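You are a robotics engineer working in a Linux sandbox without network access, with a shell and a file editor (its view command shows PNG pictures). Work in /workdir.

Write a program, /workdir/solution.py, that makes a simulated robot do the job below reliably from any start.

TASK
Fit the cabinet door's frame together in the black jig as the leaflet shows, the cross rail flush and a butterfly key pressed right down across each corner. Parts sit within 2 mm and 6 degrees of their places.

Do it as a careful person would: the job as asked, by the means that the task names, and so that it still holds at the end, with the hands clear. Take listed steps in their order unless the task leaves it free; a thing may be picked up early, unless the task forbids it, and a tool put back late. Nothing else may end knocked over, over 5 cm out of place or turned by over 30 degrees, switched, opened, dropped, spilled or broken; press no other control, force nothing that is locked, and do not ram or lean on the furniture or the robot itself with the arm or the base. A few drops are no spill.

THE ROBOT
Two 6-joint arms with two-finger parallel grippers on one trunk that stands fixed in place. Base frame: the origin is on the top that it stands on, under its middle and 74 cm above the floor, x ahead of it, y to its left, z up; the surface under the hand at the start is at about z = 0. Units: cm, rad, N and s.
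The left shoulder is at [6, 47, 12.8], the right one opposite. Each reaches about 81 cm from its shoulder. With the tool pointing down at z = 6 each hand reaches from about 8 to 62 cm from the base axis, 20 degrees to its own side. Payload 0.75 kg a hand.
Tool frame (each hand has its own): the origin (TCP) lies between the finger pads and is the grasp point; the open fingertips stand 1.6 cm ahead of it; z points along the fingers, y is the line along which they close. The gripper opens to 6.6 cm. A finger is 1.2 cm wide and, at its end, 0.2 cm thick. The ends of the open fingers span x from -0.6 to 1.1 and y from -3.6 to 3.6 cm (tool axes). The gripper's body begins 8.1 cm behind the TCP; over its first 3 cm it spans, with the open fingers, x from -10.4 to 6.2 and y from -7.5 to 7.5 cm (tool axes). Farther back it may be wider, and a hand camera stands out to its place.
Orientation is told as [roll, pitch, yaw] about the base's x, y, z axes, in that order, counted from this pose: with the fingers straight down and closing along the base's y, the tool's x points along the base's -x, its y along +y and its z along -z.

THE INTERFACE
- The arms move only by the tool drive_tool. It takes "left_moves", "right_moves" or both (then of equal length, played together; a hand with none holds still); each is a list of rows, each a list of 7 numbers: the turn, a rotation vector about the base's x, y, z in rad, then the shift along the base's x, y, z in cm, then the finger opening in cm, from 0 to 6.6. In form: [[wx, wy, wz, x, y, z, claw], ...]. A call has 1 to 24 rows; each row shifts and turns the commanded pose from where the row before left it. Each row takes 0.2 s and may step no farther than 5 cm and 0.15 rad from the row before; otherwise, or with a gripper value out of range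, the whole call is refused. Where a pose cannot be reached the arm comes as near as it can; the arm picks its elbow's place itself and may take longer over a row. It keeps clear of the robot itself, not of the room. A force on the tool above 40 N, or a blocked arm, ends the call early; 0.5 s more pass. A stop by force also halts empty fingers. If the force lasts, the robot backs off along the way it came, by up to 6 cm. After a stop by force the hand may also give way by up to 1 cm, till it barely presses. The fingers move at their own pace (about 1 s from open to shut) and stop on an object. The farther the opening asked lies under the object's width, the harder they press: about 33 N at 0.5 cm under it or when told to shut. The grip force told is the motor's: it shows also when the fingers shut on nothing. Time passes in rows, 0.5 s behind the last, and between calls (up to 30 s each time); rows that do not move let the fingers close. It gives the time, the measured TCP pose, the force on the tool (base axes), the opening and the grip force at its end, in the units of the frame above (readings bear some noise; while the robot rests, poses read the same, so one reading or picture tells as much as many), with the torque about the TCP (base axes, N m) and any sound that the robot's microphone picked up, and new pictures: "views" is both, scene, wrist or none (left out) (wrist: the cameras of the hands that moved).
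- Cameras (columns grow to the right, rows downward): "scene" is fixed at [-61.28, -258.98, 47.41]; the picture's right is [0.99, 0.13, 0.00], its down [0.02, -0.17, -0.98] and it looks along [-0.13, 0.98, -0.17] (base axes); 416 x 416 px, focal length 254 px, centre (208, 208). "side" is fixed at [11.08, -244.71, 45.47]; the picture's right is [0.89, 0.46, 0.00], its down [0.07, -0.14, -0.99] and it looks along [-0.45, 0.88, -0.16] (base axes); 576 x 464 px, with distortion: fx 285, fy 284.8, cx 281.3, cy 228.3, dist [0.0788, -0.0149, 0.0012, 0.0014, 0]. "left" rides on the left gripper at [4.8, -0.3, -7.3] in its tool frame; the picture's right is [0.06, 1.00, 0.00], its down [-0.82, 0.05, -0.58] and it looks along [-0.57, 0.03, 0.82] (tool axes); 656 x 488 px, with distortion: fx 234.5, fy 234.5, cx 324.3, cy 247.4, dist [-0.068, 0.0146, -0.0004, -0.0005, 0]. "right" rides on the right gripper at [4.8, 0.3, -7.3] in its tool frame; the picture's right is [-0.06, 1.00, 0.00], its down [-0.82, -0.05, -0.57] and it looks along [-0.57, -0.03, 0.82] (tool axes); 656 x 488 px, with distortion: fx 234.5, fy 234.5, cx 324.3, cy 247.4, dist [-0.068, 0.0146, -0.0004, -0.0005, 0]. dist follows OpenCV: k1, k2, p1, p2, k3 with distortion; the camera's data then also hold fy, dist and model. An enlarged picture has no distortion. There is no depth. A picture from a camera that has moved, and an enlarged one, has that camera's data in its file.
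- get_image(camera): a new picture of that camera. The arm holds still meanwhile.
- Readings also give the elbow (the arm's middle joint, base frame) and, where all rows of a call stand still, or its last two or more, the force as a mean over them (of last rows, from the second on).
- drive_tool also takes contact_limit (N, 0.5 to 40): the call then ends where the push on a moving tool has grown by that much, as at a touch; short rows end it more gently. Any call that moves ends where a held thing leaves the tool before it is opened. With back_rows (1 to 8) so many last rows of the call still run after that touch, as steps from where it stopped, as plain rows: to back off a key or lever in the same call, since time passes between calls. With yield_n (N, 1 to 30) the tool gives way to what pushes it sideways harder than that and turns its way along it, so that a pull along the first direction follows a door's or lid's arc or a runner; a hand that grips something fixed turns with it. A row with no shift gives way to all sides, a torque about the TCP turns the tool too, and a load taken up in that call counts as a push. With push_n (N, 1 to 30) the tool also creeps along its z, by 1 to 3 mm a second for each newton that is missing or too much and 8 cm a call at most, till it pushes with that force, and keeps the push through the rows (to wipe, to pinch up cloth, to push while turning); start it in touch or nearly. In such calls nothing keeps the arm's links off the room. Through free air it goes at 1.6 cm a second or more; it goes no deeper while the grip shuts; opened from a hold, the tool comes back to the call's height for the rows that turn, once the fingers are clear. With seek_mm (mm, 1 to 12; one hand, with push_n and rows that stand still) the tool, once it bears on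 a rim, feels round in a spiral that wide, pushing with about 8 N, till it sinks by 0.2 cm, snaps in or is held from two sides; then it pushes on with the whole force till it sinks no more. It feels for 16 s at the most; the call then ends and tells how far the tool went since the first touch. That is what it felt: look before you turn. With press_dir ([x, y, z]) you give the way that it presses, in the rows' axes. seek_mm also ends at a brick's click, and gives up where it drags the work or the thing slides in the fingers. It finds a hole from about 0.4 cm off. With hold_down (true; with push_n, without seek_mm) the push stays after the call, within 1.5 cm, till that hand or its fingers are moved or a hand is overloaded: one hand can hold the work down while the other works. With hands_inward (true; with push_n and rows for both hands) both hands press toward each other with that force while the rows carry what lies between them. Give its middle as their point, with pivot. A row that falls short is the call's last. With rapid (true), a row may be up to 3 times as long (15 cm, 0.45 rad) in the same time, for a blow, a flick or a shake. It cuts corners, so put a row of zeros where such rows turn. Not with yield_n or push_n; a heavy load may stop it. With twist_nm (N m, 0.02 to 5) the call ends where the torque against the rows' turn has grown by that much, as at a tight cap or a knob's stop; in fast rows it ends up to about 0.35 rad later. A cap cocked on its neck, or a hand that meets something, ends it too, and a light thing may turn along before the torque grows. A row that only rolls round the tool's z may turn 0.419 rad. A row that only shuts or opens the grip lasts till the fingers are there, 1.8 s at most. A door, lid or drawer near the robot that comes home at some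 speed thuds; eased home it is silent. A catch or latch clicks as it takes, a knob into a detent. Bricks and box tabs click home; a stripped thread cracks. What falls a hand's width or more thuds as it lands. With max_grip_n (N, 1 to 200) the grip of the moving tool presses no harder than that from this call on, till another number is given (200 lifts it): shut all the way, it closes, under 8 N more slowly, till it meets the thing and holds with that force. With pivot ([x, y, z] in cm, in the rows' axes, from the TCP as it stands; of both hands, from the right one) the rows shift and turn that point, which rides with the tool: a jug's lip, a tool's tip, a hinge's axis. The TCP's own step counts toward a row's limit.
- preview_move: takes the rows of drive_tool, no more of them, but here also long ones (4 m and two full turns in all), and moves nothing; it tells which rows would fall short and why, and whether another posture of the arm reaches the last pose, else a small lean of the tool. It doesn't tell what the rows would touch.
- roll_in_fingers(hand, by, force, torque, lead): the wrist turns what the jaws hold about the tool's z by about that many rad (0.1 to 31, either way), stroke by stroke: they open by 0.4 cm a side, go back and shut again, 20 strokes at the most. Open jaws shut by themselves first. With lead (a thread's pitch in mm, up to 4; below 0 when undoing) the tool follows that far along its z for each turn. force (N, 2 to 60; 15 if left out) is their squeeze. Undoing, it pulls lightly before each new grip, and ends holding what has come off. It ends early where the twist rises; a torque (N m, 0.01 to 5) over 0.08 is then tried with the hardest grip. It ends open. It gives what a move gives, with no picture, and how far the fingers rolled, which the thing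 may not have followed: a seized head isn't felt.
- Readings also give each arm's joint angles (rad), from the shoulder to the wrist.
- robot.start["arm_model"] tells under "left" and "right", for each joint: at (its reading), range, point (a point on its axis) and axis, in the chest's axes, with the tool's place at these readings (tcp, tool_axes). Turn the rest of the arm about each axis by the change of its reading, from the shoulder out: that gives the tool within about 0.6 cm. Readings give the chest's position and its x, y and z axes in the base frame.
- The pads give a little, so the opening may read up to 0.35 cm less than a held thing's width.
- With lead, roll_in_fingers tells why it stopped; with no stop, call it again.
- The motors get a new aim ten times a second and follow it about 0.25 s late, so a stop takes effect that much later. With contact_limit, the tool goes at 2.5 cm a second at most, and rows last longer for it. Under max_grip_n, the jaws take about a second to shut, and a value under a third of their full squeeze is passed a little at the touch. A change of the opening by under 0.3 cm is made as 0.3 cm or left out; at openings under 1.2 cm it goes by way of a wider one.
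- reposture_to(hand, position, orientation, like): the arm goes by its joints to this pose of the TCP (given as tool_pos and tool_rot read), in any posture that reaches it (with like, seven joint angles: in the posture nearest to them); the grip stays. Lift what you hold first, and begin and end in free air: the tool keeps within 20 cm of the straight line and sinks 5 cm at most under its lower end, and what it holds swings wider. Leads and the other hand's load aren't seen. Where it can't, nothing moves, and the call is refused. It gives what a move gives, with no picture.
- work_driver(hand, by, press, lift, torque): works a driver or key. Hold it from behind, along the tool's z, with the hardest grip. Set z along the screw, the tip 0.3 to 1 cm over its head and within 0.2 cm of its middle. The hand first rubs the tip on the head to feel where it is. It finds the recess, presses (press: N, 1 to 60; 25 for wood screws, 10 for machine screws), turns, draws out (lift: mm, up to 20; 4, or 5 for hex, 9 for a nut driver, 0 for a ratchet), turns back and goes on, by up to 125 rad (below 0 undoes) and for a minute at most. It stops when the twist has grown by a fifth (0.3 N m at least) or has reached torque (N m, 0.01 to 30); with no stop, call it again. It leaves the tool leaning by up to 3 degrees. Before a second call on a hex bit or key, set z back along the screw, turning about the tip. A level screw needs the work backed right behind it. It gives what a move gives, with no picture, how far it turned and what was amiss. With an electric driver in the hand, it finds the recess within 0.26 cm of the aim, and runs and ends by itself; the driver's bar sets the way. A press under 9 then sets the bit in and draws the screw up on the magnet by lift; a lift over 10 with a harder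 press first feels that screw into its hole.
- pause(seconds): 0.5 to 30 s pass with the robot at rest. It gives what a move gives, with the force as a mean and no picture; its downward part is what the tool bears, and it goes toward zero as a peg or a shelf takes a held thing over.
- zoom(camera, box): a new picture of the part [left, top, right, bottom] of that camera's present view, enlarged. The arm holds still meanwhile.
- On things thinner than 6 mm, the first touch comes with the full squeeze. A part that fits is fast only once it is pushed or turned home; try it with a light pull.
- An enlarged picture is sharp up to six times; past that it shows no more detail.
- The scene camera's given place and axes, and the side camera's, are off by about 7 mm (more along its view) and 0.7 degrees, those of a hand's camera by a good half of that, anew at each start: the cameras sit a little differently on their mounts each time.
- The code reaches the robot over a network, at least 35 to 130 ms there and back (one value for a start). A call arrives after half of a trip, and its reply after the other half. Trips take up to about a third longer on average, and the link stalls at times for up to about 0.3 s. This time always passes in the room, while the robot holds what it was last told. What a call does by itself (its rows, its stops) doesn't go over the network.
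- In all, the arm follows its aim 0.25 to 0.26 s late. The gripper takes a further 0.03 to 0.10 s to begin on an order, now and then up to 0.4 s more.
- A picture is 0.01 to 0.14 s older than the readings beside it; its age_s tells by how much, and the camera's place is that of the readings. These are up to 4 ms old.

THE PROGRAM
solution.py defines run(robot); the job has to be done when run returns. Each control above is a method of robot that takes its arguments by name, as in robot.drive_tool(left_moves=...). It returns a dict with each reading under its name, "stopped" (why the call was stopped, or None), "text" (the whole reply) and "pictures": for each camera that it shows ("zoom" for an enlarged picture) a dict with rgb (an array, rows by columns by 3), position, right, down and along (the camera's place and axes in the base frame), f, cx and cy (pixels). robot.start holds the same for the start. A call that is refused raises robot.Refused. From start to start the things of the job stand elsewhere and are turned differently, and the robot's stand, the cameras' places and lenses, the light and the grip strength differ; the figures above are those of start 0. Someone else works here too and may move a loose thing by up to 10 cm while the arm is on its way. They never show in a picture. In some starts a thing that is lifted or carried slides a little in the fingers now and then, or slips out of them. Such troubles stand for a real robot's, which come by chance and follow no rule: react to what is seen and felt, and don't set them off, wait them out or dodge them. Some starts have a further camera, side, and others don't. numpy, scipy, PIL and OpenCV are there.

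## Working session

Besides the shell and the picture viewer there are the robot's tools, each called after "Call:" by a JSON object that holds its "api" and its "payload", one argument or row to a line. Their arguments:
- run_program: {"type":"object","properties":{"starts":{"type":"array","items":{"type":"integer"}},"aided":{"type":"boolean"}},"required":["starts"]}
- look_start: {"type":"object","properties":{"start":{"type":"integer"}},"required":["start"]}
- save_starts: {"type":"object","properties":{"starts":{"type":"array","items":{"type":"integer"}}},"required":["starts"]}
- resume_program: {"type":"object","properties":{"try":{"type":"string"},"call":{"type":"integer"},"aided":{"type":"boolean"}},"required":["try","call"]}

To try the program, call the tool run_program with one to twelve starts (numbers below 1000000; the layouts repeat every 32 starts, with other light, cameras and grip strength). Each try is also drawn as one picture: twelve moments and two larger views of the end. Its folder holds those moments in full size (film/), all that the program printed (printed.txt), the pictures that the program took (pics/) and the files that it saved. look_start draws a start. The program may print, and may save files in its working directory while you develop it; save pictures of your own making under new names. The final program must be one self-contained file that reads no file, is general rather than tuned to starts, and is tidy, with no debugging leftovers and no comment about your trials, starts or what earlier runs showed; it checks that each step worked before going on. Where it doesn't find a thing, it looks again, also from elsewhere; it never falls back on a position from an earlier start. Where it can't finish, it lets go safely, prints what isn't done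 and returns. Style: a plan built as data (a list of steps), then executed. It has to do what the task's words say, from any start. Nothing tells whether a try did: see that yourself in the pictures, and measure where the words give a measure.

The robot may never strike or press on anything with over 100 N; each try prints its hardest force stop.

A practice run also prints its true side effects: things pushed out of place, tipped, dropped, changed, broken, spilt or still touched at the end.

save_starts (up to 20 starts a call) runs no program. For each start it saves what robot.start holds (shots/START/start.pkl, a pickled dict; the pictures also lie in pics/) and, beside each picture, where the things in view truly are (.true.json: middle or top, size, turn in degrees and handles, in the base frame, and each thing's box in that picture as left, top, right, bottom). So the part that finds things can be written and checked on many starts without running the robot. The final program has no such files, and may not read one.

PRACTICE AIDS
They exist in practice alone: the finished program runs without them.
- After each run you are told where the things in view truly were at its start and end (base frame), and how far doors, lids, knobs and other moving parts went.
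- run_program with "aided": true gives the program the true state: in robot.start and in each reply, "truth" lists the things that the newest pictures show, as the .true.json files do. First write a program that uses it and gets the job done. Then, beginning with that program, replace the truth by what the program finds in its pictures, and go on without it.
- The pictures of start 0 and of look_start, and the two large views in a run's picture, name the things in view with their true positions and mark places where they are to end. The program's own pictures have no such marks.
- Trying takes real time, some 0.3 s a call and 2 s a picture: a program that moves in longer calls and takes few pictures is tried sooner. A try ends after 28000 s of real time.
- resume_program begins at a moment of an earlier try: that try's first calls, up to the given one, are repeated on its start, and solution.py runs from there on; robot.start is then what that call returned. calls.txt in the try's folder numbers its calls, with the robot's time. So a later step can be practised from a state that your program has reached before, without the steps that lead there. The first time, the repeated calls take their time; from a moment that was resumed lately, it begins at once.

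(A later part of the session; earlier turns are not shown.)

```bash
cd /workdir && wc -l src/*.py && cat build.sh && cat src/a_geometry.py
```

```text
  270 src/a_geometry.py
  114 src/b_finding.py
  154 src/b_vision.py
  277 src/c_arm.py
  206 src/d_job.py
  106 src/debug.py
  221 src/e_fitting.py
   47 src/f_plan.py
 1395 total
#!/bin/sh
# build.sh [final | MAIN]
cat src/a_geometry.py src/b_vision.py src/b_finding.py src/c_arm.py src/d_job.py src/e_fitting.py src/f_plan.py > solution.py
if [ "$1" != final ]; then cat $1 src/debug.py >> solution.py; fi
python -c "import solution"
"""Fit a cabinet door's frame together in its jig.

The jig's frame serves as the world: its origin is the middle of the jig's floor, x runs along the
door's short sides and y along its long rails. Lengths are in cm, angles in rad.

Both arms are first calibrated on the jig through their hand cameras. The parts are found in a top
view made of those cameras' pictures, and measured by fitting their edges.
"""
import contextlib
import itertools
from dataclasses import dataclass

import cv2
import numpy as np
from numpy.linalg import inv, norm
from scipy.optimize import least_squares
from scipy.spatial import ConvexHull
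from scipy.spatial.transform import Rotation

UP = np.array([0.0, 0.0, 1.0])


class Trouble(Exception):
    """A step went wrong."""


# ---------------------------------------------------------------------------------------- poses

def pose(position=(0, 0, 0), turn=(0, 0, 0)):
    """4 x 4 pose from a position and a rotation vector, or a stack of poses from stacks."""
    position, turn = np.broadcast_arrays(np.array(position, float), np.array(turn, float))
    result = np.zeros(position.shape[:-1] + (4, 4))
    turns = Rotation.from_rotvec(turn.reshape(-1, 3).copy()).as_matrix()
    result[..., :3, :3] = turns.reshape(position.shape + (3,))
    result[..., :3, 3] = position
    result[..., 3, 3] = 1
    return result


def level(x, y, z, yaw):
    return pose((x, y, z), UP * yaw)


def raised(frame, height):
    return pose(np.multiply.outer(height, UP)) @ frame


def rotvec(matrix):
    turns = Rotation.from_matrix(matrix[..., :3, :3].reshape(-1, 3, 3)).as_rotvec()
    return turns.reshape(matrix.shape[:-2] + (3,))


def twist(vector):
    return pose(vector[..., :3], vector[..., 3:])


def untwist(frame):
    return np.concatenate([frame[..., :3, 3], rotvec(frame)], -1)


def step_between(start, end):
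    """Shift and turn from start to end, both along the axes in which the poses are given."""
    turn = rotvec(end[..., :3, :3] @ start[..., :3, :3].swapaxes(-1, -2))
    return np.concatenate([end[..., :3, 3] - start[..., :3, 3], turn], -1)


def apply(frame, points):
    return np.asarray(points) @ frame[..., :3, :3].swapaxes(-1, -2) + frame[..., None, :3, 3]


def unit(vectors):
    return vectors / np.maximum(norm(vectors, axis=-1, keepdims=True), 1e-9)


def dot(a, b):
    return (a * b).sum(-1)


def wrap(angle):
    return (angle + np.pi) % (2 * np.pi) - np.pi


def yaw_of(frame):
    return np.arctan2(-frame[..., 0, 1], frame[..., 1, 1])


def tilt_of(frame):
    return np.arccos(np.clip(frame[..., 2, 2], -1, 1))


DOWN = pose(turn=(0, np.pi, 0))


# --------------------------------------------------------------------------------------- shapes

def block(corners):
    """A convex body as its bounding planes."""
    return np.unique(ConvexHull(corners).equations.round(6), axis=0)


def box(xs, ys, zs):
    return list(itertools.product(xs, ys, zs))


def lattice(*ranges):
    """Points that fill a box."""
    return box(*(np.linspace(low, high, int((high - low) / 3) + 2) for low, high in ranges))


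def octagon(radius):
    angles = np.arange(8) * np.pi / 4
    return radius * np.c_[np.cos(angles), np.sin(angles)]


def upright(outline, bottom, top):
    return block([(*corner, z) for corner in outline for z in (bottom, top)])


def rectangle(xs, ys):
    return np.array([(xs[0], ys[0]), (xs[1], ys[0]), (xs[1], ys[1]), (xs[0], ys[1])])


def mirrored(outline):
    """Complete the half of an outline that has x > 0."""
    outline = np.array(outline, float)
    return np.vstack([outline, outline[::-1] * (-1, 1)])


def ring(outline, z):
    """The corners of an outline, anticlockwise at height z, and the normals of its sides."""
    corners = np.c_[outline, np.full(len(outline), z)]
    if np.cross(corners, np.roll(corners, -1, 0))[:, 2].sum() < 0:
        corners = corners[::-1]
    ends = np.roll(corners, -1, 0)
    return corners, ends, np.cross(unit(ends - corners), UP)


class Shape:
    """Upright prisms (foot outline, top outline, height), kept as points along their edges, each
    with the normals of its two faces, and as convex blocks that hide and obstruct things."""

    def __init__(self, prisms, bevel, spacing, pale, blocks=None):
        edges = []
        for foot, top, height in prisms:
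            edges += [(a, b, n, UP) for a, b, n in zip(*ring(top, height))]
            corners, ends, normals = ring(foot, 0) if len(foot) else ((), (), np.zeros((0, 3)))
            for a, b, n, before in zip(corners, ends, normals, np.roll(normals, 1, 0)):
                edges.append((a, b, n, -UP))
                if np.cross(before, n)[2] > 0.6:
                    edges.append((a, a + height * UP, n, before))
        samples = []
        for a, b, first, second in edges:
            count = int(norm(b - a) / spacing)
            for share in np.arange(1, count) / count:
                samples.append((a + share * (b - a), unit(b - a), first, second))
        self.points, self.along, self.first, self.second = np.array(samples).swapaxes(0, 1)
        self.on_top = self.second[:, 2] > 0.5
        self.tops = [np.array(top, float) for _, top, _ in prisms]
        self.height = max(height for _, _, height in prisms)
        self.bevel, self.pale = bevel, pale
        self.blocks = blocks or [upright(top, 0, height) for _, top, height in prisms]

    def edges_from(self, eye):
        """Where the rounded edges appear from eye, the way across them, which of them stand out,
        and which have the top, being better lit, paler than what lies beyond."""
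        sight = unit(eye - self.points)
        first, second = dot(self.first, sight), dot(self.second, sight)
        across = unit(np.cross(self.along, sight))
        middle = self.first + self.second
        outward = across * np.sign(dot(across, middle))[:, None]
        bulge = np.where(((first > 0) & (second > 0))[:, None], unit(middle), outward)
        core = self.points - self.bevel * middle / (1 + dot(self.first, self.second))[:, None]
        off_top = np.where(dot(across, self.first) < 0, -1, 1)[:, None]
        return (core + self.bevel * bulge, across * off_top, np.maximum(first, second) > 0.25,
                self.on_top & (self.pale | (first > 0.1)))


THICKNESS, WIDTH, POCKET_FLOOR = 1.8, 4.0, 0.6
KEY_INSET = 2.2  # of a key's middle from the door's edges
DOOR_X, DOOR_Y = 19.0, 26.0
TABLE_Z = -1.5


def mitred_shape(length, socket):
    """A rail or side along x with its outer edge at -y and half a key pocket in each mitre."""
    half = WIDTH / 2
    tip, heel = (length / 2, -half), (length / 2 - WIDTH, half)
    along, inward = unit(np.array([-1.0, 1.0])), unit(np.array([-1.0, -1.0]))
    pocket = [tip + (KEY_INSET * np.sqrt(2) + a) * along + b * inward
              for a, b in ((-0.49, 0), (-0.905, 1.535), (0.905, 1.535), (0.49, 0))]
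    dovetail = [(0.855, half), (1.355, half - 2.01)] if socket else []
    top = mirrored([tip, *pocket, heel, *dovetail])
    return Shape([(mirrored([tip, heel]), top, THICKNESS)], 0.05, 0.2, True)


def cross_shape():
    top = mirrored([(5.45, -1.29), (5.45, -0.78), (7.45, -1.29),
                    (7.45, 1.29), (5.45, 0.78), (5.45, 1.29)])
    return Shape([((), top, THICKNESS)], 0.04, 0.12, False)


def key_shape():
    outline = [(1.5, -0.84), (1.5, 0.84), (0, 0.425), (-1.5, 0.84), (-1.5, -0.84), (0, -0.425)]
    return Shape([(outline, outline, 2.0)], 0.03, 0.12, False)


def jig_shape():
    """Four corner stops and four square stops on a board."""
    corner = np.array([(9.55, 13.05), (5.31, 13.05), (5.31, 14.83),
                       (11.33, 14.83), (11.33, 8.81), (9.55, 8.81)])
    square = rectangle((3.08, 5.48), (6.58, 8.98))
    solids = [box((5.31, 11.33), (13.05, 14.83), (0, 1.0)),
              box((9.55, 11.33), (8.81, 14.83), (0, 1.0)),
              box((3.08, 5.48), (6.58, 8.98), (0, 0.8))]
    prisms, blocks = [], [block(box((-11.35, 11.35), (-14.85, 14.85), (TABLE_Z, 0)))]
    for signs in itertools.product((1, -1), repeat=2):
        prisms += [(corner * signs, corner * signs, 1.0), (square * signs, square * signs, 0.8)]
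        blocks += [block(np.multiply(solid, (*signs, 1))) for solid in solids]
    return Shape(prisms, 0.12, 0.3, True, blocks)


JIG = jig_shape()


def placed_blocks(blocks, frame):
    return [planes @ inv(frame) for planes in blocks]


def gap_to(blocks, points):
    """A lower bound on each point's distance from the nearest block; below 0 inside."""
    gaps = np.full(points.shape[:-1], np.inf)
    for planes in blocks:
        gaps = np.minimum(gaps, (points @ planes[:, :3].T + planes[:, 3]).max(-1))
    return gaps


def hidden_by(blocks, points, eye):
    """Which points have a block between them and the eye."""
    hidden = np.zeros(len(points), bool)
    for planes in blocks:
        here = points @ planes[:, :3].T + planes[:, 3]
        there = planes[:, :3] @ eye + planes[:, 3]
        crossing = here / np.where(here == there, 1e-9, here - there)
        enters = np.where(here > 0, np.where(there > 0, 2, crossing), 0).max(1)
        leaves = np.where((here <= 0) & (there > 0), crossing, 1).min(1)
        hidden |= (enters < leaves) & (leaves * norm(eye - points, axis=1) > 0.15)
    return hidden


def finger_corners(opening, side, margin=0.0):
    """One finger, in the tool's frame."""
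    inner = opening / 2 - margin
    tip = box((-0.2 - margin, 0.9 + margin), (inner, opening / 2 + 0.2 + margin), [1.6 + margin])
    root = box((-1.4 - margin, 3.65 + margin), (inner, opening / 2 + 2.0 + margin), [-7.3])
    return np.array(tip + root) * (1, side, 1)




TIP = np.array([0.35, 0, 1.6])
PALM = [*lattice((-2.5, 4), (-7.5, 7.5), (-11, -7.5)), *lattice((-10.4, 6.2), (-2.2, 2.2), (-13, -7.2)),
        *lattice((-4, 4), (-4, 4), (-24, -16))]


def hand_points(opening):
    """Points all over the hand, in the tool's frame."""
    fingers = np.array([finger_corners(opening, side) for side in (1, -1)])
    tips, roots = fingers[:, :4].reshape(-1, 3), fingers[:, 4:].reshape(-1, 3)
    shares = (0, 0.07, 0.15, 0.25, 0.4, 0.6, 0.8)
    return np.vstack([PALM] + [tips + share * (roots - tips) for share in shares])
```

```bash
cd /workdir && cat src/b_vision.py src/b_finding.py
```

```text
# --------------------------------------------------------------------------------------- vision

def camera_pose(picture):
    axes = np.column_stack([picture["right"], picture["down"], picture["along"]])
    return pose(picture["position"], rotvec(axes))


class View:
    """A picture from a hand's camera, placed in the world by that arm's calibration."""

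    def __init__(self, arm, picture):
        self.arm, self.width = arm, arm.width
        self.joints = arm.joints_for(camera_pose(picture) @ inv(arm.mount), arm.joints)
        self.image = cv2.GaussianBlur(picture["rgb"].astype(np.float32), (0, 0), 0.7)
        self.focal = picture["f"]
        self.centre = np.array([picture["cx"], picture["cy"]]) - 0.5
        self.distortion = picture.get("dist", np.zeros(5))
        self.refresh()

    def refresh(self):
        self.tool, self.camera = self.arm.tool(self.joints), self.arm.camera(self.joints)
        self.eye = self.camera[:3, 3]

    def project(self, points):
        local = (points - self.eye) @ self.camera[:3, :3]
        ray = local[..., :2] / np.maximum(local[..., 2:], 0.1)
        r2, xy = dot(ray, ray)[..., None], ray[..., :1] * ray[..., 1:]
        k1, k2, p1, p2, k3 = self.distortion
        bent = (ray * (1 + r2 * (k1 + r2 * (k2 + r2 * k3)))
                + 2 * xy * (p1, p2) + (r2 + 2 * ray ** 2) * (p2, p1))
        return self.focal * bent + self.centre

    def colours(self, points):
        """The colours at a table (rows x columns x 3) of points."""
        pixels = self.project(points).astype(np.float32)
        return cv2.remap(self.image, pixels, None, cv2.INTER_LINEAR, borderMode=cv2.BORDER_REPLICATE)

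    def shows(self, points, screens=(), margin=0.25):
        """Which points are in the picture, clear of the fingers and of the blocks in screens."""
        pixels = self.project(points)
        shown = ((pixels > 4) & (pixels < np.subtract(self.image.shape[1::-1], 5))).all(1)
        fingers = [block(apply(self.tool, finger_corners(self.width, side, margin)))
                   for side in (1, -1)]
        shown[shown] = ~hidden_by([*fingers, *screens], points[shown], self.eye)
        return shown

    def match(self, shape, frame, screens, radius):
        """Look across each visible edge point of a shape for the step in colour that it makes.

        Gives the points and the ways across (in the shape's frame), how far off the steps are,
        how strong they are, and the size of a pixel there."""
        points, across, facing, paler = shape.edges_from(apply(inv(frame), self.eye)[0])
        chosen = facing & (shape.on_top | (radius < 0.35))
        chosen[chosen] = self.shows(apply(frame, points[chosen]), screens)
        points, across, along = points[chosen], across[chosen], shape.along[chosen]
        if not len(points):
            return points, across, *np.zeros((3, 0))
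        pixel = (apply(frame, points) - self.eye) @ self.camera[:3, 2] / self.focal
        reach = np.maximum(radius, 1.5 * pixel)[:, None]
        shares = np.linspace(-1, 1, 25)
        offsets, half = reach * shares, np.maximum(pixel[:, None], reach / 12)

        def profile(distances):
            line = points[:, None] + across[:, None] * distances[..., None]
            return sum(self.colours(apply(frame, line + (side * along)[:, None]))
                       for side in (-0.06, 0, 0.06)) / 3

        inner, outer = profile(offsets - half), profile(offsets + half)
        step = (inner - outer) / (20 + (inner + outer).mean((1, 2), keepdims=True) / 2)
        light = step.mean(2, keepdims=True)
        strength = norm(light + 2.5 * (step - light), axis=2)
        strength[paler[chosen]] *= light[paler[chosen], :, 0] > 0
        before, here, after = strength[:, :-2], strength[:, 1:-1], strength[:, 2:]
        peaks = here * (here >= before) * (here > after)
        merit = np.minimum(peaks, 0.2 + 0.2 * peaks) * np.exp(-shares[1:-1] ** 2)
        best = np.arange(len(points)), merit.argmax(1)
        between = (before - after)[best] / np.minimum(2 * (before - 2 * here + after)[best], -1e-6)
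        found = offsets[:, 1:-1][best] + np.clip(between, -0.5, 0.5) * reach[:, 0] / 12
        return points, across, found, peaks[best], pixel


@dataclass
class Fit:
    frame: np.ndarray        # the shape's pose
    information: np.ndarray  # inverse covariance of a twist in the shape's frame
    score: float             # the share of its visible edge points that the pictures bear out
    count: int               # how many edge points are visible


def fit(shape, start, views, spread, radii, screens=()):
    """Move a shape from start, where it lies to within spread (a twist), onto the pictured edges,
    looking for them within each of the radii in turn."""
    prior, frame = np.diag(1 / np.square(spread)), start
    for radius in radii:
        points, across, found, strength, pixel = (
            np.concatenate(column) for column in
            zip(*(view.match(shape, frame, screens, radius) for view in views)))
        jacobian = np.c_[across, np.cross(points, across)]
        noise = np.hypot(0.5 * pixel, max(0.02, 0.2 * radius))
        so_far, change = untwist(inv(start) @ frame), np.zeros(6)
        for loose in (4, 3, 2, 1.5, 1.5):
            misfit = (found - jacobian @ change) / noise
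            weights = (strength > 0.03) / (1 + (misfit / loose) ** 2) ** 2 / (4 * noise ** 2)
            information = jacobian.T @ (weights[:, None] * jacobian)
            change = np.linalg.solve(information + prior,
                                     jacobian.T @ (weights * found) - prior @ so_far)
        frame = frame @ twist(change)
    agrees = (strength > 0.05) & (abs(found - jacobian @ change) < 1.3 * noise)
    return Fit(frame, information, agrees.sum() / max(len(agrees), 1), len(agrees))


class Grid:
    """Square cells on a level plane; a map over them has y down its rows and x along them."""

    def __init__(self, low, high, z, cell):
        xs, ys = (np.arange(a, b, cell) for a, b in zip(low[:2], high[:2]))
        self.points = np.dstack([*np.meshgrid(xs, ys), np.full((len(ys), len(xs)), z)])
        self.cell = cell

    def paint(self, view, screens=()):
        """What a view shows of the plane, and where it shows it."""
        shown = view.shows(self.points.reshape(-1, 3), screens).reshape(self.points.shape[:2])
        return view.colours(self.points), shown

    def stencil(self, outlines, yaw, radius, scale=1.0):
        """The outlines turned by yaw, filled in on a square of cells."""
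        size = int(radius / self.cell)
        stencil = np.zeros((2 * size + 1, 2 * size + 1), np.uint8)
        turn = level(0, 0, 0, yaw)[:2, :2] * scale / self.cell
        corners = [np.round((outline @ turn.T + size) * 16).astype(np.int32) for outline in outlines]
        return cv2.fillPoly(stencil, corners, 1, shift=4).astype(np.float32)


def spot_jig(view, around):
    """Where the jig's pattern of pale stops on a dark board best fits a view, and how well."""
    grid = Grid(around - 45, around + 45, around[2], 0.4)
    colours, shown = grid.paint(view)
    light = np.log(colours.mean(2) + 10)
    light = np.where(shown, np.clip(light - np.median(light[shown]), -0.4, 0.4), 0)
    light = cv2.GaussianBlur(light.astype(np.float32), (0, 0), 1.2)
    best = (-np.inf, None)
    for yaw, scale in itertools.product(np.arange(-15, 15) * np.pi / 30, (0.9, 1.0, 1.1)):
        stops = grid.stencil(JIG.tops, yaw, 21, scale)
        board = grid.stencil([rectangle((-11.3, 11.3), (-14.8, 14.8))], yaw, 21, scale) * (1 - stops)
        near = cv2.dilate(stops, np.ones((9, 9))) * board
        kernel = 2 * stops / stops.sum() - board / board.sum() - near / near.sum()
        scores = cv2.filter2D(light, -1, kernel, borderType=cv2.BORDER_CONSTANT)
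        if scores.max() > best[0]:
            spot = grid.points[np.unravel_index(scores.argmax(), scores.shape)]
            spot = view.eye + (spot - view.eye) / scale
            best = (scores.max(), level(*(spot - JIG.height * UP), yaw))
    return best




# ------------------------------------------------------------------------------- finding things

@dataclass(eq=False)
class Kind:
    name: str
    shape: Shape
    count: int
    approach: tuple            # the stations on its way in, as (y, z) from its place
    turns: tuple = (0,)        # the turns about the vertical that leave it the same
    span: float = WIDTH        # its width between the fingers
    grip_yaw: float = 0        # of the hand, against the part
    grip_spots: tuple = (0,)   # where along it the fingers may hold it
    grip_height: float = 0.35  # of the fingertips over its underside
    slack: tuple = (0.4, 0.1, 0.4, 0.012, 0.08, 0.012)  # how it may shift and turn in the fingers
    tight_way: float = np.pi / 2  # the direction in which its fit is the closest
    home: float = 0.25         # the height over its place from which it may be let go


RAIL = Kind("long rail", mitred_shape(DOOR_Y, True), 2, ((0, 1.35),),
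            grip_spots=(-1.3, 1.3, -3, 3, -5, 5))
# A side comes in from outside, just over the stops, so that its mitres push the rails into line.
SIDE = Kind("short side", mitred_shape(DOOR_X, False), 2, ((-0.35, 2.15), (-0.35, 1.5), (0, 1.35)),
            grip_spots=(0, -1.5, 1.5))
CROSS = Kind("cross rail", cross_shape(), 1, ((0, 2.15),), turns=(0, np.pi), span=2.58,
             grip_spots=(0, -1.5, 1.5), tight_way=0)
KEY = Kind("butterfly key", key_shape(), 4, ((0, 1.55),), turns=(0, np.pi), span=3.0,
           grip_yaw=np.pi / 2, grip_height=0.95, slack=(0.1, 0.4, 0.4, 0.15, 0.012, 0.03),
           tight_way=0, home=0.6)
KINDS = (RAIL, SIDE, CROSS, KEY)


@dataclass(eq=False)
class Part:
    kind: Kind
    frame: np.ndarray

    @property
    def blocks(self):
        return placed_blocks(self.kind.shape.blocks, self.frame)

    @property
    def points(self):
        return apply(self.frame, self.kind.shape.points)


class TopView:
    """The table from above, merged from the views that look the most steeply down on each spot."""

    def __init__(self, views, low, high, z):
        self.grid, self.views = Grid(low, high, z, 0.2), views
        total, weights = 0, 1e-9
        for view in views:
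            colours, shown = self.grid.paint(view)
            weight = (shown * unit(view.eye - self.grid.points)[..., 2] ** 12)[..., None]
            total, weights = total + colours * weight, weights + weight
        shown = weights[..., 0] > 1e-4
        colours = total / weights
        colours[~shown] = np.median(colours[shown], axis=0)
        table = cv2.medianBlur(colours.astype(np.uint8), 101)
        red, green, blue = np.log((colours + 10) / (table + 10.0)).astype(np.float32).transpose(2, 0, 1)
        self.light = (red + green + blue) / 3
        self.red = 2 * red - green - blue
        self.white = np.log(colours.min(2) + 10).astype(np.float32)

    def spots(self, likeness, outlines, yaws, least):
        """Scores and poses, best first, at which outlines enclose a patch of high likeness."""
        radius = norm(np.vstack(outlines), axis=1).max() + 1.5
        best, turns = np.zeros((2, *likeness.shape))
        for yaw in yaws:
            inside = self.grid.stencil(outlines, yaw, radius)
            around = cv2.dilate(inside, np.ones((9, 9))) - inside
            scores = cv2.filter2D(likeness, -1, inside / inside.sum() - around / around.sum(),
                                  borderType=cv2.BORDER_CONSTANT)
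            turns, best = np.where(scores > best, yaw, turns), np.maximum(scores, best)
        while best.max() > least:
            cell = np.unravel_index(best.argmax(), best.shape)
            yield best[cell], level(*self.grid.points[cell][:2], TABLE_Z, turns[cell])
            best[norm(self.grid.points - self.grid.points[cell], axis=2) < 2.5] = 0

    def parts(self, barred):
        """The loose parts outside the barred blocks, the surest first."""
        maple = np.clip(self.light / 0.3, 0, 1)
        walnut = np.clip(self.red / 0.3, 0, 1) * (self.light < 0.05) * (self.red < 0.6)
        candidates = []
        for kind in KINDS:
            shape = kind.shape
            yaws = np.arange(0, 2 * np.pi / len(kind.turns), 0.08 if shape.pale else 0.12)
            spots = self.spots(maple if shape.pale else walnut, shape.tops, yaws, 0.4)
            spots = (spot for spot in spots if gap_to(barred, spot[1][:3, 3] + UP) > 0)
            for score, frame in itertools.islice(spots, 8):
                points = Part(kind, frame).points[::5]
                view = max(self.views, key=lambda view: (
                    view.shows(points) * unit(view.eye - points)[:, 2] ** 2).sum())
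                seen = fit(shape, frame, [view], (1, 1, 0.1, 0.01, 0.01, 0.1), (0.8, 0.5, 0.3, 0.2))
                if seen.score > 0.65 and score * seen.score > 0.44:
                    candidates.append((score * seen.score, Part(kind, seen.frame)))
        parts = []
        for _, part in sorted(candidates, key=lambda candidate: -candidate[0]):
            taken = [planes for other in parts for planes in other.blocks]
            if (gap_to(taken, part.points) < 0.2).mean() < 0.3:
                parts.append(part)
        return parts

    def tall_things(self):
        """Blocks around the leaflet, found by its white foot behind the jig, and the red sleeve."""
        edge = np.clip((self.white - np.roll(self.white, 6, axis=1)) / 0.15, -1, 1)
        feet = self.spots(edge, [rectangle((0, 1.2), (-21, 21))], np.arange(-0.3, 0.3, 0.02), 0.5)
        feet = (frame for _, frame in feet if 12.6 < frame[0, 3] < 25)
        wedge = block([(x, y, z) for x, z in ((-1, 0), (12.5, 27), (20, 0)) for y in (-22.5, 22.5)])
        sleeves = self.spots(np.clip(self.red / 0.4 - 1, 0, 1), [octagon(2.2)], [0], 0.4)
        return ([wedge @ inv(frame) for frame in itertools.islice(feet, 1)]
                + [upright(octagon(3.4), 0, 8) @ inv(frame) for _, frame in sleeves])
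```

```bash
cd /workdir && cat src/c_arm.py
```

```text
# ------------------------------------------------------------------------------------------ arm

OPEN = 6.6
REACH = 45  # at which the shoulder's sag and friction are given; they grow with it
SAG = np.array([0, -0.018, -0.013, 0, 0, 0])  # a joint's lag under the arm's weight
SAG_GAIN = np.array([0.6, 0.9, 0.4, 0.4, 0.3, 0.4])
FRICTION = np.array([0.004, 0.011, 0.009, 0.002, 0.002, 0.002])  # a joint's lag behind its aim
MOST_TRIM = np.array([0.3, 0.3, 0, 0, 0, 0.03])  # by which the wrist is aimed past its goal
# Spread of the calibration: base shift and turn, joint offsets, camera shift and turn.
CALIBRATION_SPREAD = np.array([5, 5, 2, 0.003, 0.003, 0.3, 0.001, 0.02, 0.02, 0.07, 0.07, 0.07,
                               0.4, 0.4, 0.6, 0.01, 0.01, 0.01])
AMPLE_PLAY, LEAST_PLAY = 0.08, 0.02  # to a joint's limit: where the arm works, and on its way


def wrist_of(tool):
    return tool[..., :3, 3] - 20 * tool[..., :3, 2]


class Arm:
    """One arm: its kinematics, its calibration against the jig, and its moves."""

    def __init__(self, robot, side):
        self.robot, self.side = robot, side
        start, used = robot.start, [0, 1, 3, 4, 5, 6]
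        model, chest = start["arm_model"][side], np.array(start["chest position"])
        self.zero, self.limits = np.array(model["at"])[used], np.array(model["range"])[used]
        self.axes = unit(np.array(model["axis"])[used])
        self.sense = np.sign(self.axes[0, 2])
        self.pivots = np.array(model["point"])[used] + chest
        self.tool_at_zero = pose(model["tcp"] + chest, rotvec(np.transpose(model["tool_axes"])))
        self.joints, self.opening = self.zero, OPEN
        self.read(start)
        self.aim, self.sag = self.joints, SAG.copy()
        self.trim, self.pushed = np.zeros(6), 0.0
        self.mount = inv(self.chain(self.joints)[0]) @ camera_pose(start["pictures"][side])
        self.base, self.calibration, self.sightings = np.eye(4), np.zeros(18), []

    # Kinematics

    def chain(self, joints):
        """The tool's pose in the base frame as the robot reads it, and its Jacobian."""
        turns = pose(turn=self.axes * (joints - self.zero)[..., None])
        turns[..., :3, 3] = self.pivots - dot(turns[..., :3, :3], self.pivots[:, None])
        links = np.stack(list(itertools.accumulate(np.moveaxis(turns, -3, 0), np.matmul)), -3)
        axes = dot(links[..., :3, :3], self.axes[:, None])
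        pivots = dot(links[..., :3, :3], self.pivots[:, None]) + links[..., :3, 3]
        tool = links[..., -1, :, :] @ self.tool_at_zero
        jacobian = np.concatenate([np.cross(axes, tool[..., None, :3, 3] - pivots), axes], -1)
        return tool, jacobian.swapaxes(-1, -2)

    def joints_for(self, target, joints):
        """Invert the chain, starting from the joints given."""
        for _ in range(25):
            tool, jacobian = self.chain(joints)
            flipped = jacobian.swapaxes(-1, -2)
            change = np.linalg.solve(flipped @ jacobian + 1e-6 * np.eye(6),
                                     flipped @ step_between(tool, target)[..., None])[..., 0]
            joints = joints + change / np.maximum(1, abs(change).max(-1, keepdims=True) / 0.3)
            if abs(change).max() < 1e-6:
                break
        return joints

    def tool(self, joints=None, calibration=None):
        """The tool's true pose in the world."""
        joints = self.joints if joints is None else joints
        calibration = self.calibration if calibration is None else calibration
        return self.base @ twist(calibration[:6]) @ self.chain(joints + calibration[6:12])[0]

    def camera(self, joints, calibration=None):
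        calibration = self.calibration if calibration is None else calibration
        return self.tool(joints, calibration) @ self.mount @ twist(calibration[12:])

    @property
    def origin(self):
        """The base frame in the world."""
        return self.base @ twist(self.calibration[:6])

    @property
    def shoulder(self):
        return apply(self.origin, self.pivots[1])[0]

    def solve(self, goals):
        """Joints for true poses of the tool, and the play that they leave to their limits."""
        targets = inv(self.origin) @ goals
        wrist = wrist_of(targets) - self.pivots[1]
        bearing = np.arctan2(wrist[..., 1], wrist[..., 0])
        seed = np.zeros(bearing.shape + (6,)) + (0, 0.3, 1.5, 0, 1.3, 0)
        seed[..., 0], seed[..., 5] = self.sense * bearing, self.sense * wrap(bearing - yaw_of(targets))
        joints = self.joints_for(targets, seed)
        reached = norm(step_between(self.chain(joints)[0], targets), axis=-1) < 0.01
        joints = joints - self.calibration[6:12]
        play = np.minimum(joints - self.limits[:, 0], self.limits[:, 1] - joints).min(-1)
        play = np.min([play, (joints[..., 2] - 0.3) / 3, (joints[..., 4] - 0.1) / 2], axis=0)
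        return joints, np.where(reached, play, -1)

    def learn(self, view, seen):
        """Recalibrate, given where the jig appears in a view. Like postures count the most."""
        covariance = inv(seen.information + np.diag([0.1] * 3 + [30] * 3))
        self.sightings.append((view.joints, inv(seen.frame) @ view.camera, covariance))
        joints, cameras, covariances = map(np.array, zip(*self.sightings))
        doubt = 0.01 + 0.05 * np.minimum(norm(joints - view.joints, axis=1), 1)
        floor = np.diag([1, 1, 1] + [0.003] * 3) * doubt[:, None, None] ** 2
        weights = inv(np.linalg.cholesky(covariances + floor))

        def misfit(calibration):
            errors = untwist(self.camera(joints, calibration) @ inv(cameras))
            return np.r_[dot(weights, errors[:, None]).ravel(), calibration / CALIBRATION_SPREAD]

        self.calibration = least_squares(misfit, self.calibration, x_scale=CALIBRATION_SPREAD,
                                         loss="soft_l1", f_scale=3).x
        view.refresh()

    # Readings and pictures

    def read(self, reply):
        turn = Rotation.from_euler("xyz", reply[self.side + "_tool_rot"]).as_rotvec()
        self.joints = self.joints_for(pose(reply[self.side + "_tool_pos"], turn) @ DOWN,
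                                      np.array(reply[self.side + "_joint angles"])[[0, 1, 3, 4, 5, 6]])
        self.width = reply[self.side + "_grip_width"]

    def look(self):
        view = View(self, self.robot.get_image(camera=self.side)["pictures"][self.side])
        self.joints = view.joints
        return view

    def zoom(self, view, points):
        """An enlarged picture of the part of a view that holds the points."""
        size = np.array(view.image.shape[1::-1])
        pixels = np.clip(view.project(points), 0, size)
        half = np.maximum(np.ptp(pixels, axis=0) / 2 + 10, size / 10)
        middle = np.clip((pixels.min(0) + pixels.max(0)) / 2, half, size - half)
        corners = np.clip([middle - half, middle + half], 0, size).astype(int)
        reply = self.robot.zoom(camera=self.side, box=corners.ravel().tolist())
        return View(self, reply["pictures"]["zoom"])

    # Moves

    def drive(self, aims, **options):
        """Lead the joints' aims through a list."""
        tools = self.chain(np.vstack([self.aim, aims]))[0]
        rows = []
        for step in step_between(tools[:-1], tools[1:]):
            count = int(max(norm(step[:3]) / 4.5, norm(step[3:]) / 0.14)) + 1
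            rows += [[*map(float, np.roll(step, 3) / count), float(self.opening)]] * count
        for first in range(0, len(rows), 24):
            moves = {self.side + "_moves": rows[first:first + 24]}
            reply = self.robot.drive_tool(**moves, **options)
            self.read(reply)
            if reply["stopped"] or "out of reach" in reply["text"]:
                self.aim = self.joints
                raise Trouble(f"the {self.side} arm was stopped ({reply['stopped']})")
        self.aim = aims[-1]

    def take_command(self):
        """Give the arm a pose outright, so that the aim which rows count from is known."""
        goal = raised(self.chain(self.joints)[0], 1)
        angles = Rotation.from_matrix((goal @ DOWN)[:3, :3]).as_euler("xyz")
        self.read(self.robot.reposture_to(hand=self.side, position=goal[:3, 3].tolist(),
                                          orientation=angles.tolist(),
                                          like=np.insert(self.joints, 2, 0).tolist()))
        self.aim = self.joints_for(goal, self.joints)

    def follow(self, path):
        """Go through free air along a list of joint values, leading each joint by its sag and its
        friction. Where the joints end up tells more about the sag."""
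        trail = np.vstack([self.joints, path])
        lead = np.tanh(np.diff(trail, axis=0) / 0.002)
        burden = np.ones(path.shape)
        burden[:, 1] = abs(self.chain(path)[1][:, 2, 1]) / REACH
        aims = path + burden * (self.sag + FRICTION * lead)
        self.drive([*aims, aims[-1]])
        self.trim, self.pushed = np.zeros(6), 0.0
        way = np.round(lead[-1]) * ((self.joints - trail[-2]) * lead[-1] > 0.001)
        lag = (self.aim - self.joints) / burden[-1] - self.sag
        self.sag += SAG_GAIN * (lag - np.where(way, way * FRICTION, np.clip(lag, -FRICTION, FRICTION)))

    def creep(self, miss, sink, wiggle=None):
        """A small step: down by sink, and sideways to make up for a miss. That is left to the
        wrist, which hardly sticks. A wiggle goes from there to either side and back. The way
        down that the tool fails to make adds up in pushed: it bears on something."""
        jacobian, height = self.chain(self.joints + self.calibration[6:12])[1], self.tool()[2, 3]

        def by_wrist(step):
            wanted = (*step[:2] @ self.origin[:2, :2], step[5])
            return np.r_[0, 0, 0, np.linalg.solve(jacobian[[0, 1, 5], 3:], wanted)]

        self.trim = np.clip(self.trim + 0.5 * miss, -MOST_TRIM, MOST_TRIM)
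        aim = np.r_[self.aim[:3], (self.joints + self.sag)[3:]] + by_wrist(miss + self.trim)
        aim += np.linalg.solve(jacobian, (0, 0, -sink - jacobian[2] @ (aim - self.aim), 0, 0, 0))
        if wiggle is None:
            self.drive([aim, aim])
        else:
            swings = (0.5, 1, 1, 0.5, 0, -0.5, -1, -1, -0.5, 0, 0)
            self.drive(aim + np.outer(swings, by_wrist(wiggle)))
        self.pushed = max(0, self.pushed + sink + self.tool()[2, 3] - height)

    def miss(self, goal, held):
        """The step that takes a frame which rides on the tool to a goal."""
        return step_between(self.tool() @ held, goal)

    def close_in(self, goal, held):
        """Come down most of the way to a goal below, which sets the sticky joints going."""
        for share in (0.7, 0.5):
            above = -self.miss(goal, held)[2]
            if above > 0.6:
                self.follow(self.solve(raised(goal, share * above) @ inv(held))[0][None])

    def lower(self, goal, held, within, lever):
        """Creep down to a goal, and on until it is met sideways, also at a lever's distance."""
        for _ in range(14):
            miss = self.miss(goal, held)
            if np.hypot(norm(miss[:2]), lever * miss[5]) < within and miss[2] > -0.12:
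                break
            if self.pushed > 1.8:
                raise Trouble(f"something is under the {self.side} hand")
            self.creep(miss, np.clip(-0.7 * miss[2], 0, 0.4))

    def line(self, start, goal, pull=0.0):
        """Poses from start to goal that swing the wrist about the shoulder, drawn in by pull."""
        turned = np.diff(self.solve(np.array([start, goal]))[0], axis=0)[0] * self.sense
        wrists = wrist_of(np.array([start, goal])) - self.shoulder
        radii, bearings = np.hypot(*wrists.T[:2]), np.arctan2(wrists[:, 1], wrists[:, 0])
        swing, spin = turned[0], turned[0] - turned[5]
        swing += wrap(bearings[1] - bearings[0] - swing)
        spin += wrap(yaw_of(goal) - yaw_of(start) - spin)
        lean = rotvec(level(0, 0, 0, -spin) @ goal @ inv(start))
        length = norm([swing * radii.mean(), np.ptp(radii) + 2 * abs(pull), np.ptp(wrists[:, 2])])
        count = int(max(length / 2.5, (abs(spin) + norm(lean)) / 0.1)) + 2
        share = np.arange(1, count + 1) / count
        share -= np.sin(2 * np.pi * share) / (4 * np.pi)
        radius = np.interp(share, (0, 1), radii) - pull * np.sin(np.pi * share)
        bearing = bearings[0] + swing * share
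        frames = pose(turn=np.outer(share * spin, UP)) @ pose(turn=np.outer(share, lean)) @ start
        wrists = self.shoulder + radius[:, None] * np.c_[np.cos(bearing), np.sin(bearing), 0 * share]
        frames[:, :3, 3] += wrists - wrist_of(frames)
        frames[:, 2, 3] = np.interp(share, (0, 1), (start[2, 3], goal[2, 3]))
        return frames

    def route(self, start, goal, points, obstacles, lowest):
        """Joints along a way that keeps points of the tool's frame off the obstacles, and between
        its ends above the height lowest, or None."""
        ends = np.array([start, goal])
        margin = min(0.8, gap_to(obstacles, apply(ends, points)).min() - 0.1)
        bottoms = apply(ends, points)[..., 2].min(1)
        for height, pull in itertools.product((lowest, 4, 10, 20), (0, 6, -6, 12, -12, 20)):
            stations = [start, *raised(ends, np.maximum(height - bottoms, 0)), goal]
            legs = [self.line(a, b, p) for a, b, p in zip(stations, stations[1:], (0, pull, 0))
                    if p or not np.allclose(a, b)]
            frames = np.vstack(legs or [[goal]])
            if gap_to(obstacles, apply(frames, points)).min() > margin:
                path, play = self.solve(frames)
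                if play[len(play) // 4:].min() > 0 and play.min() > -0.5 and play[-1] > LEAST_PLAY:
                    return path
        return None

    def lift(self, height):
        """Go straight up, or down."""
        steps = int(abs(height) / 1.2) + 1
        goals = raised(self.tool(), np.linspace(0, height, steps + 1)[1:])
        self.follow(self.solve(goals)[0])

    def grip(self, opening):
        self.opening = opening
        self.drive([self.aim] * 2)

    def viewpoint(self, target, distance, turn):
        """A pose, turned from straight down, that shows target. It leans outwards no more than
        the arm's reach demands."""
        axis = np.cross(unit((target - self.shoulder) * (1, 1, 0)), UP)
        leans = pose(target, np.outer(np.arange(0, 1.1, 0.1), axis))
        goals = leans @ pose(turn=turn) @ DOWN @ pose((-2, 0, -distance))
        reached = self.solve(goals)[1] > AMPLE_PLAY
        if not reached.any():
            raise Trouble(f"the {self.side} arm finds no place to look from")
        return goals[reached.argmax()]
```

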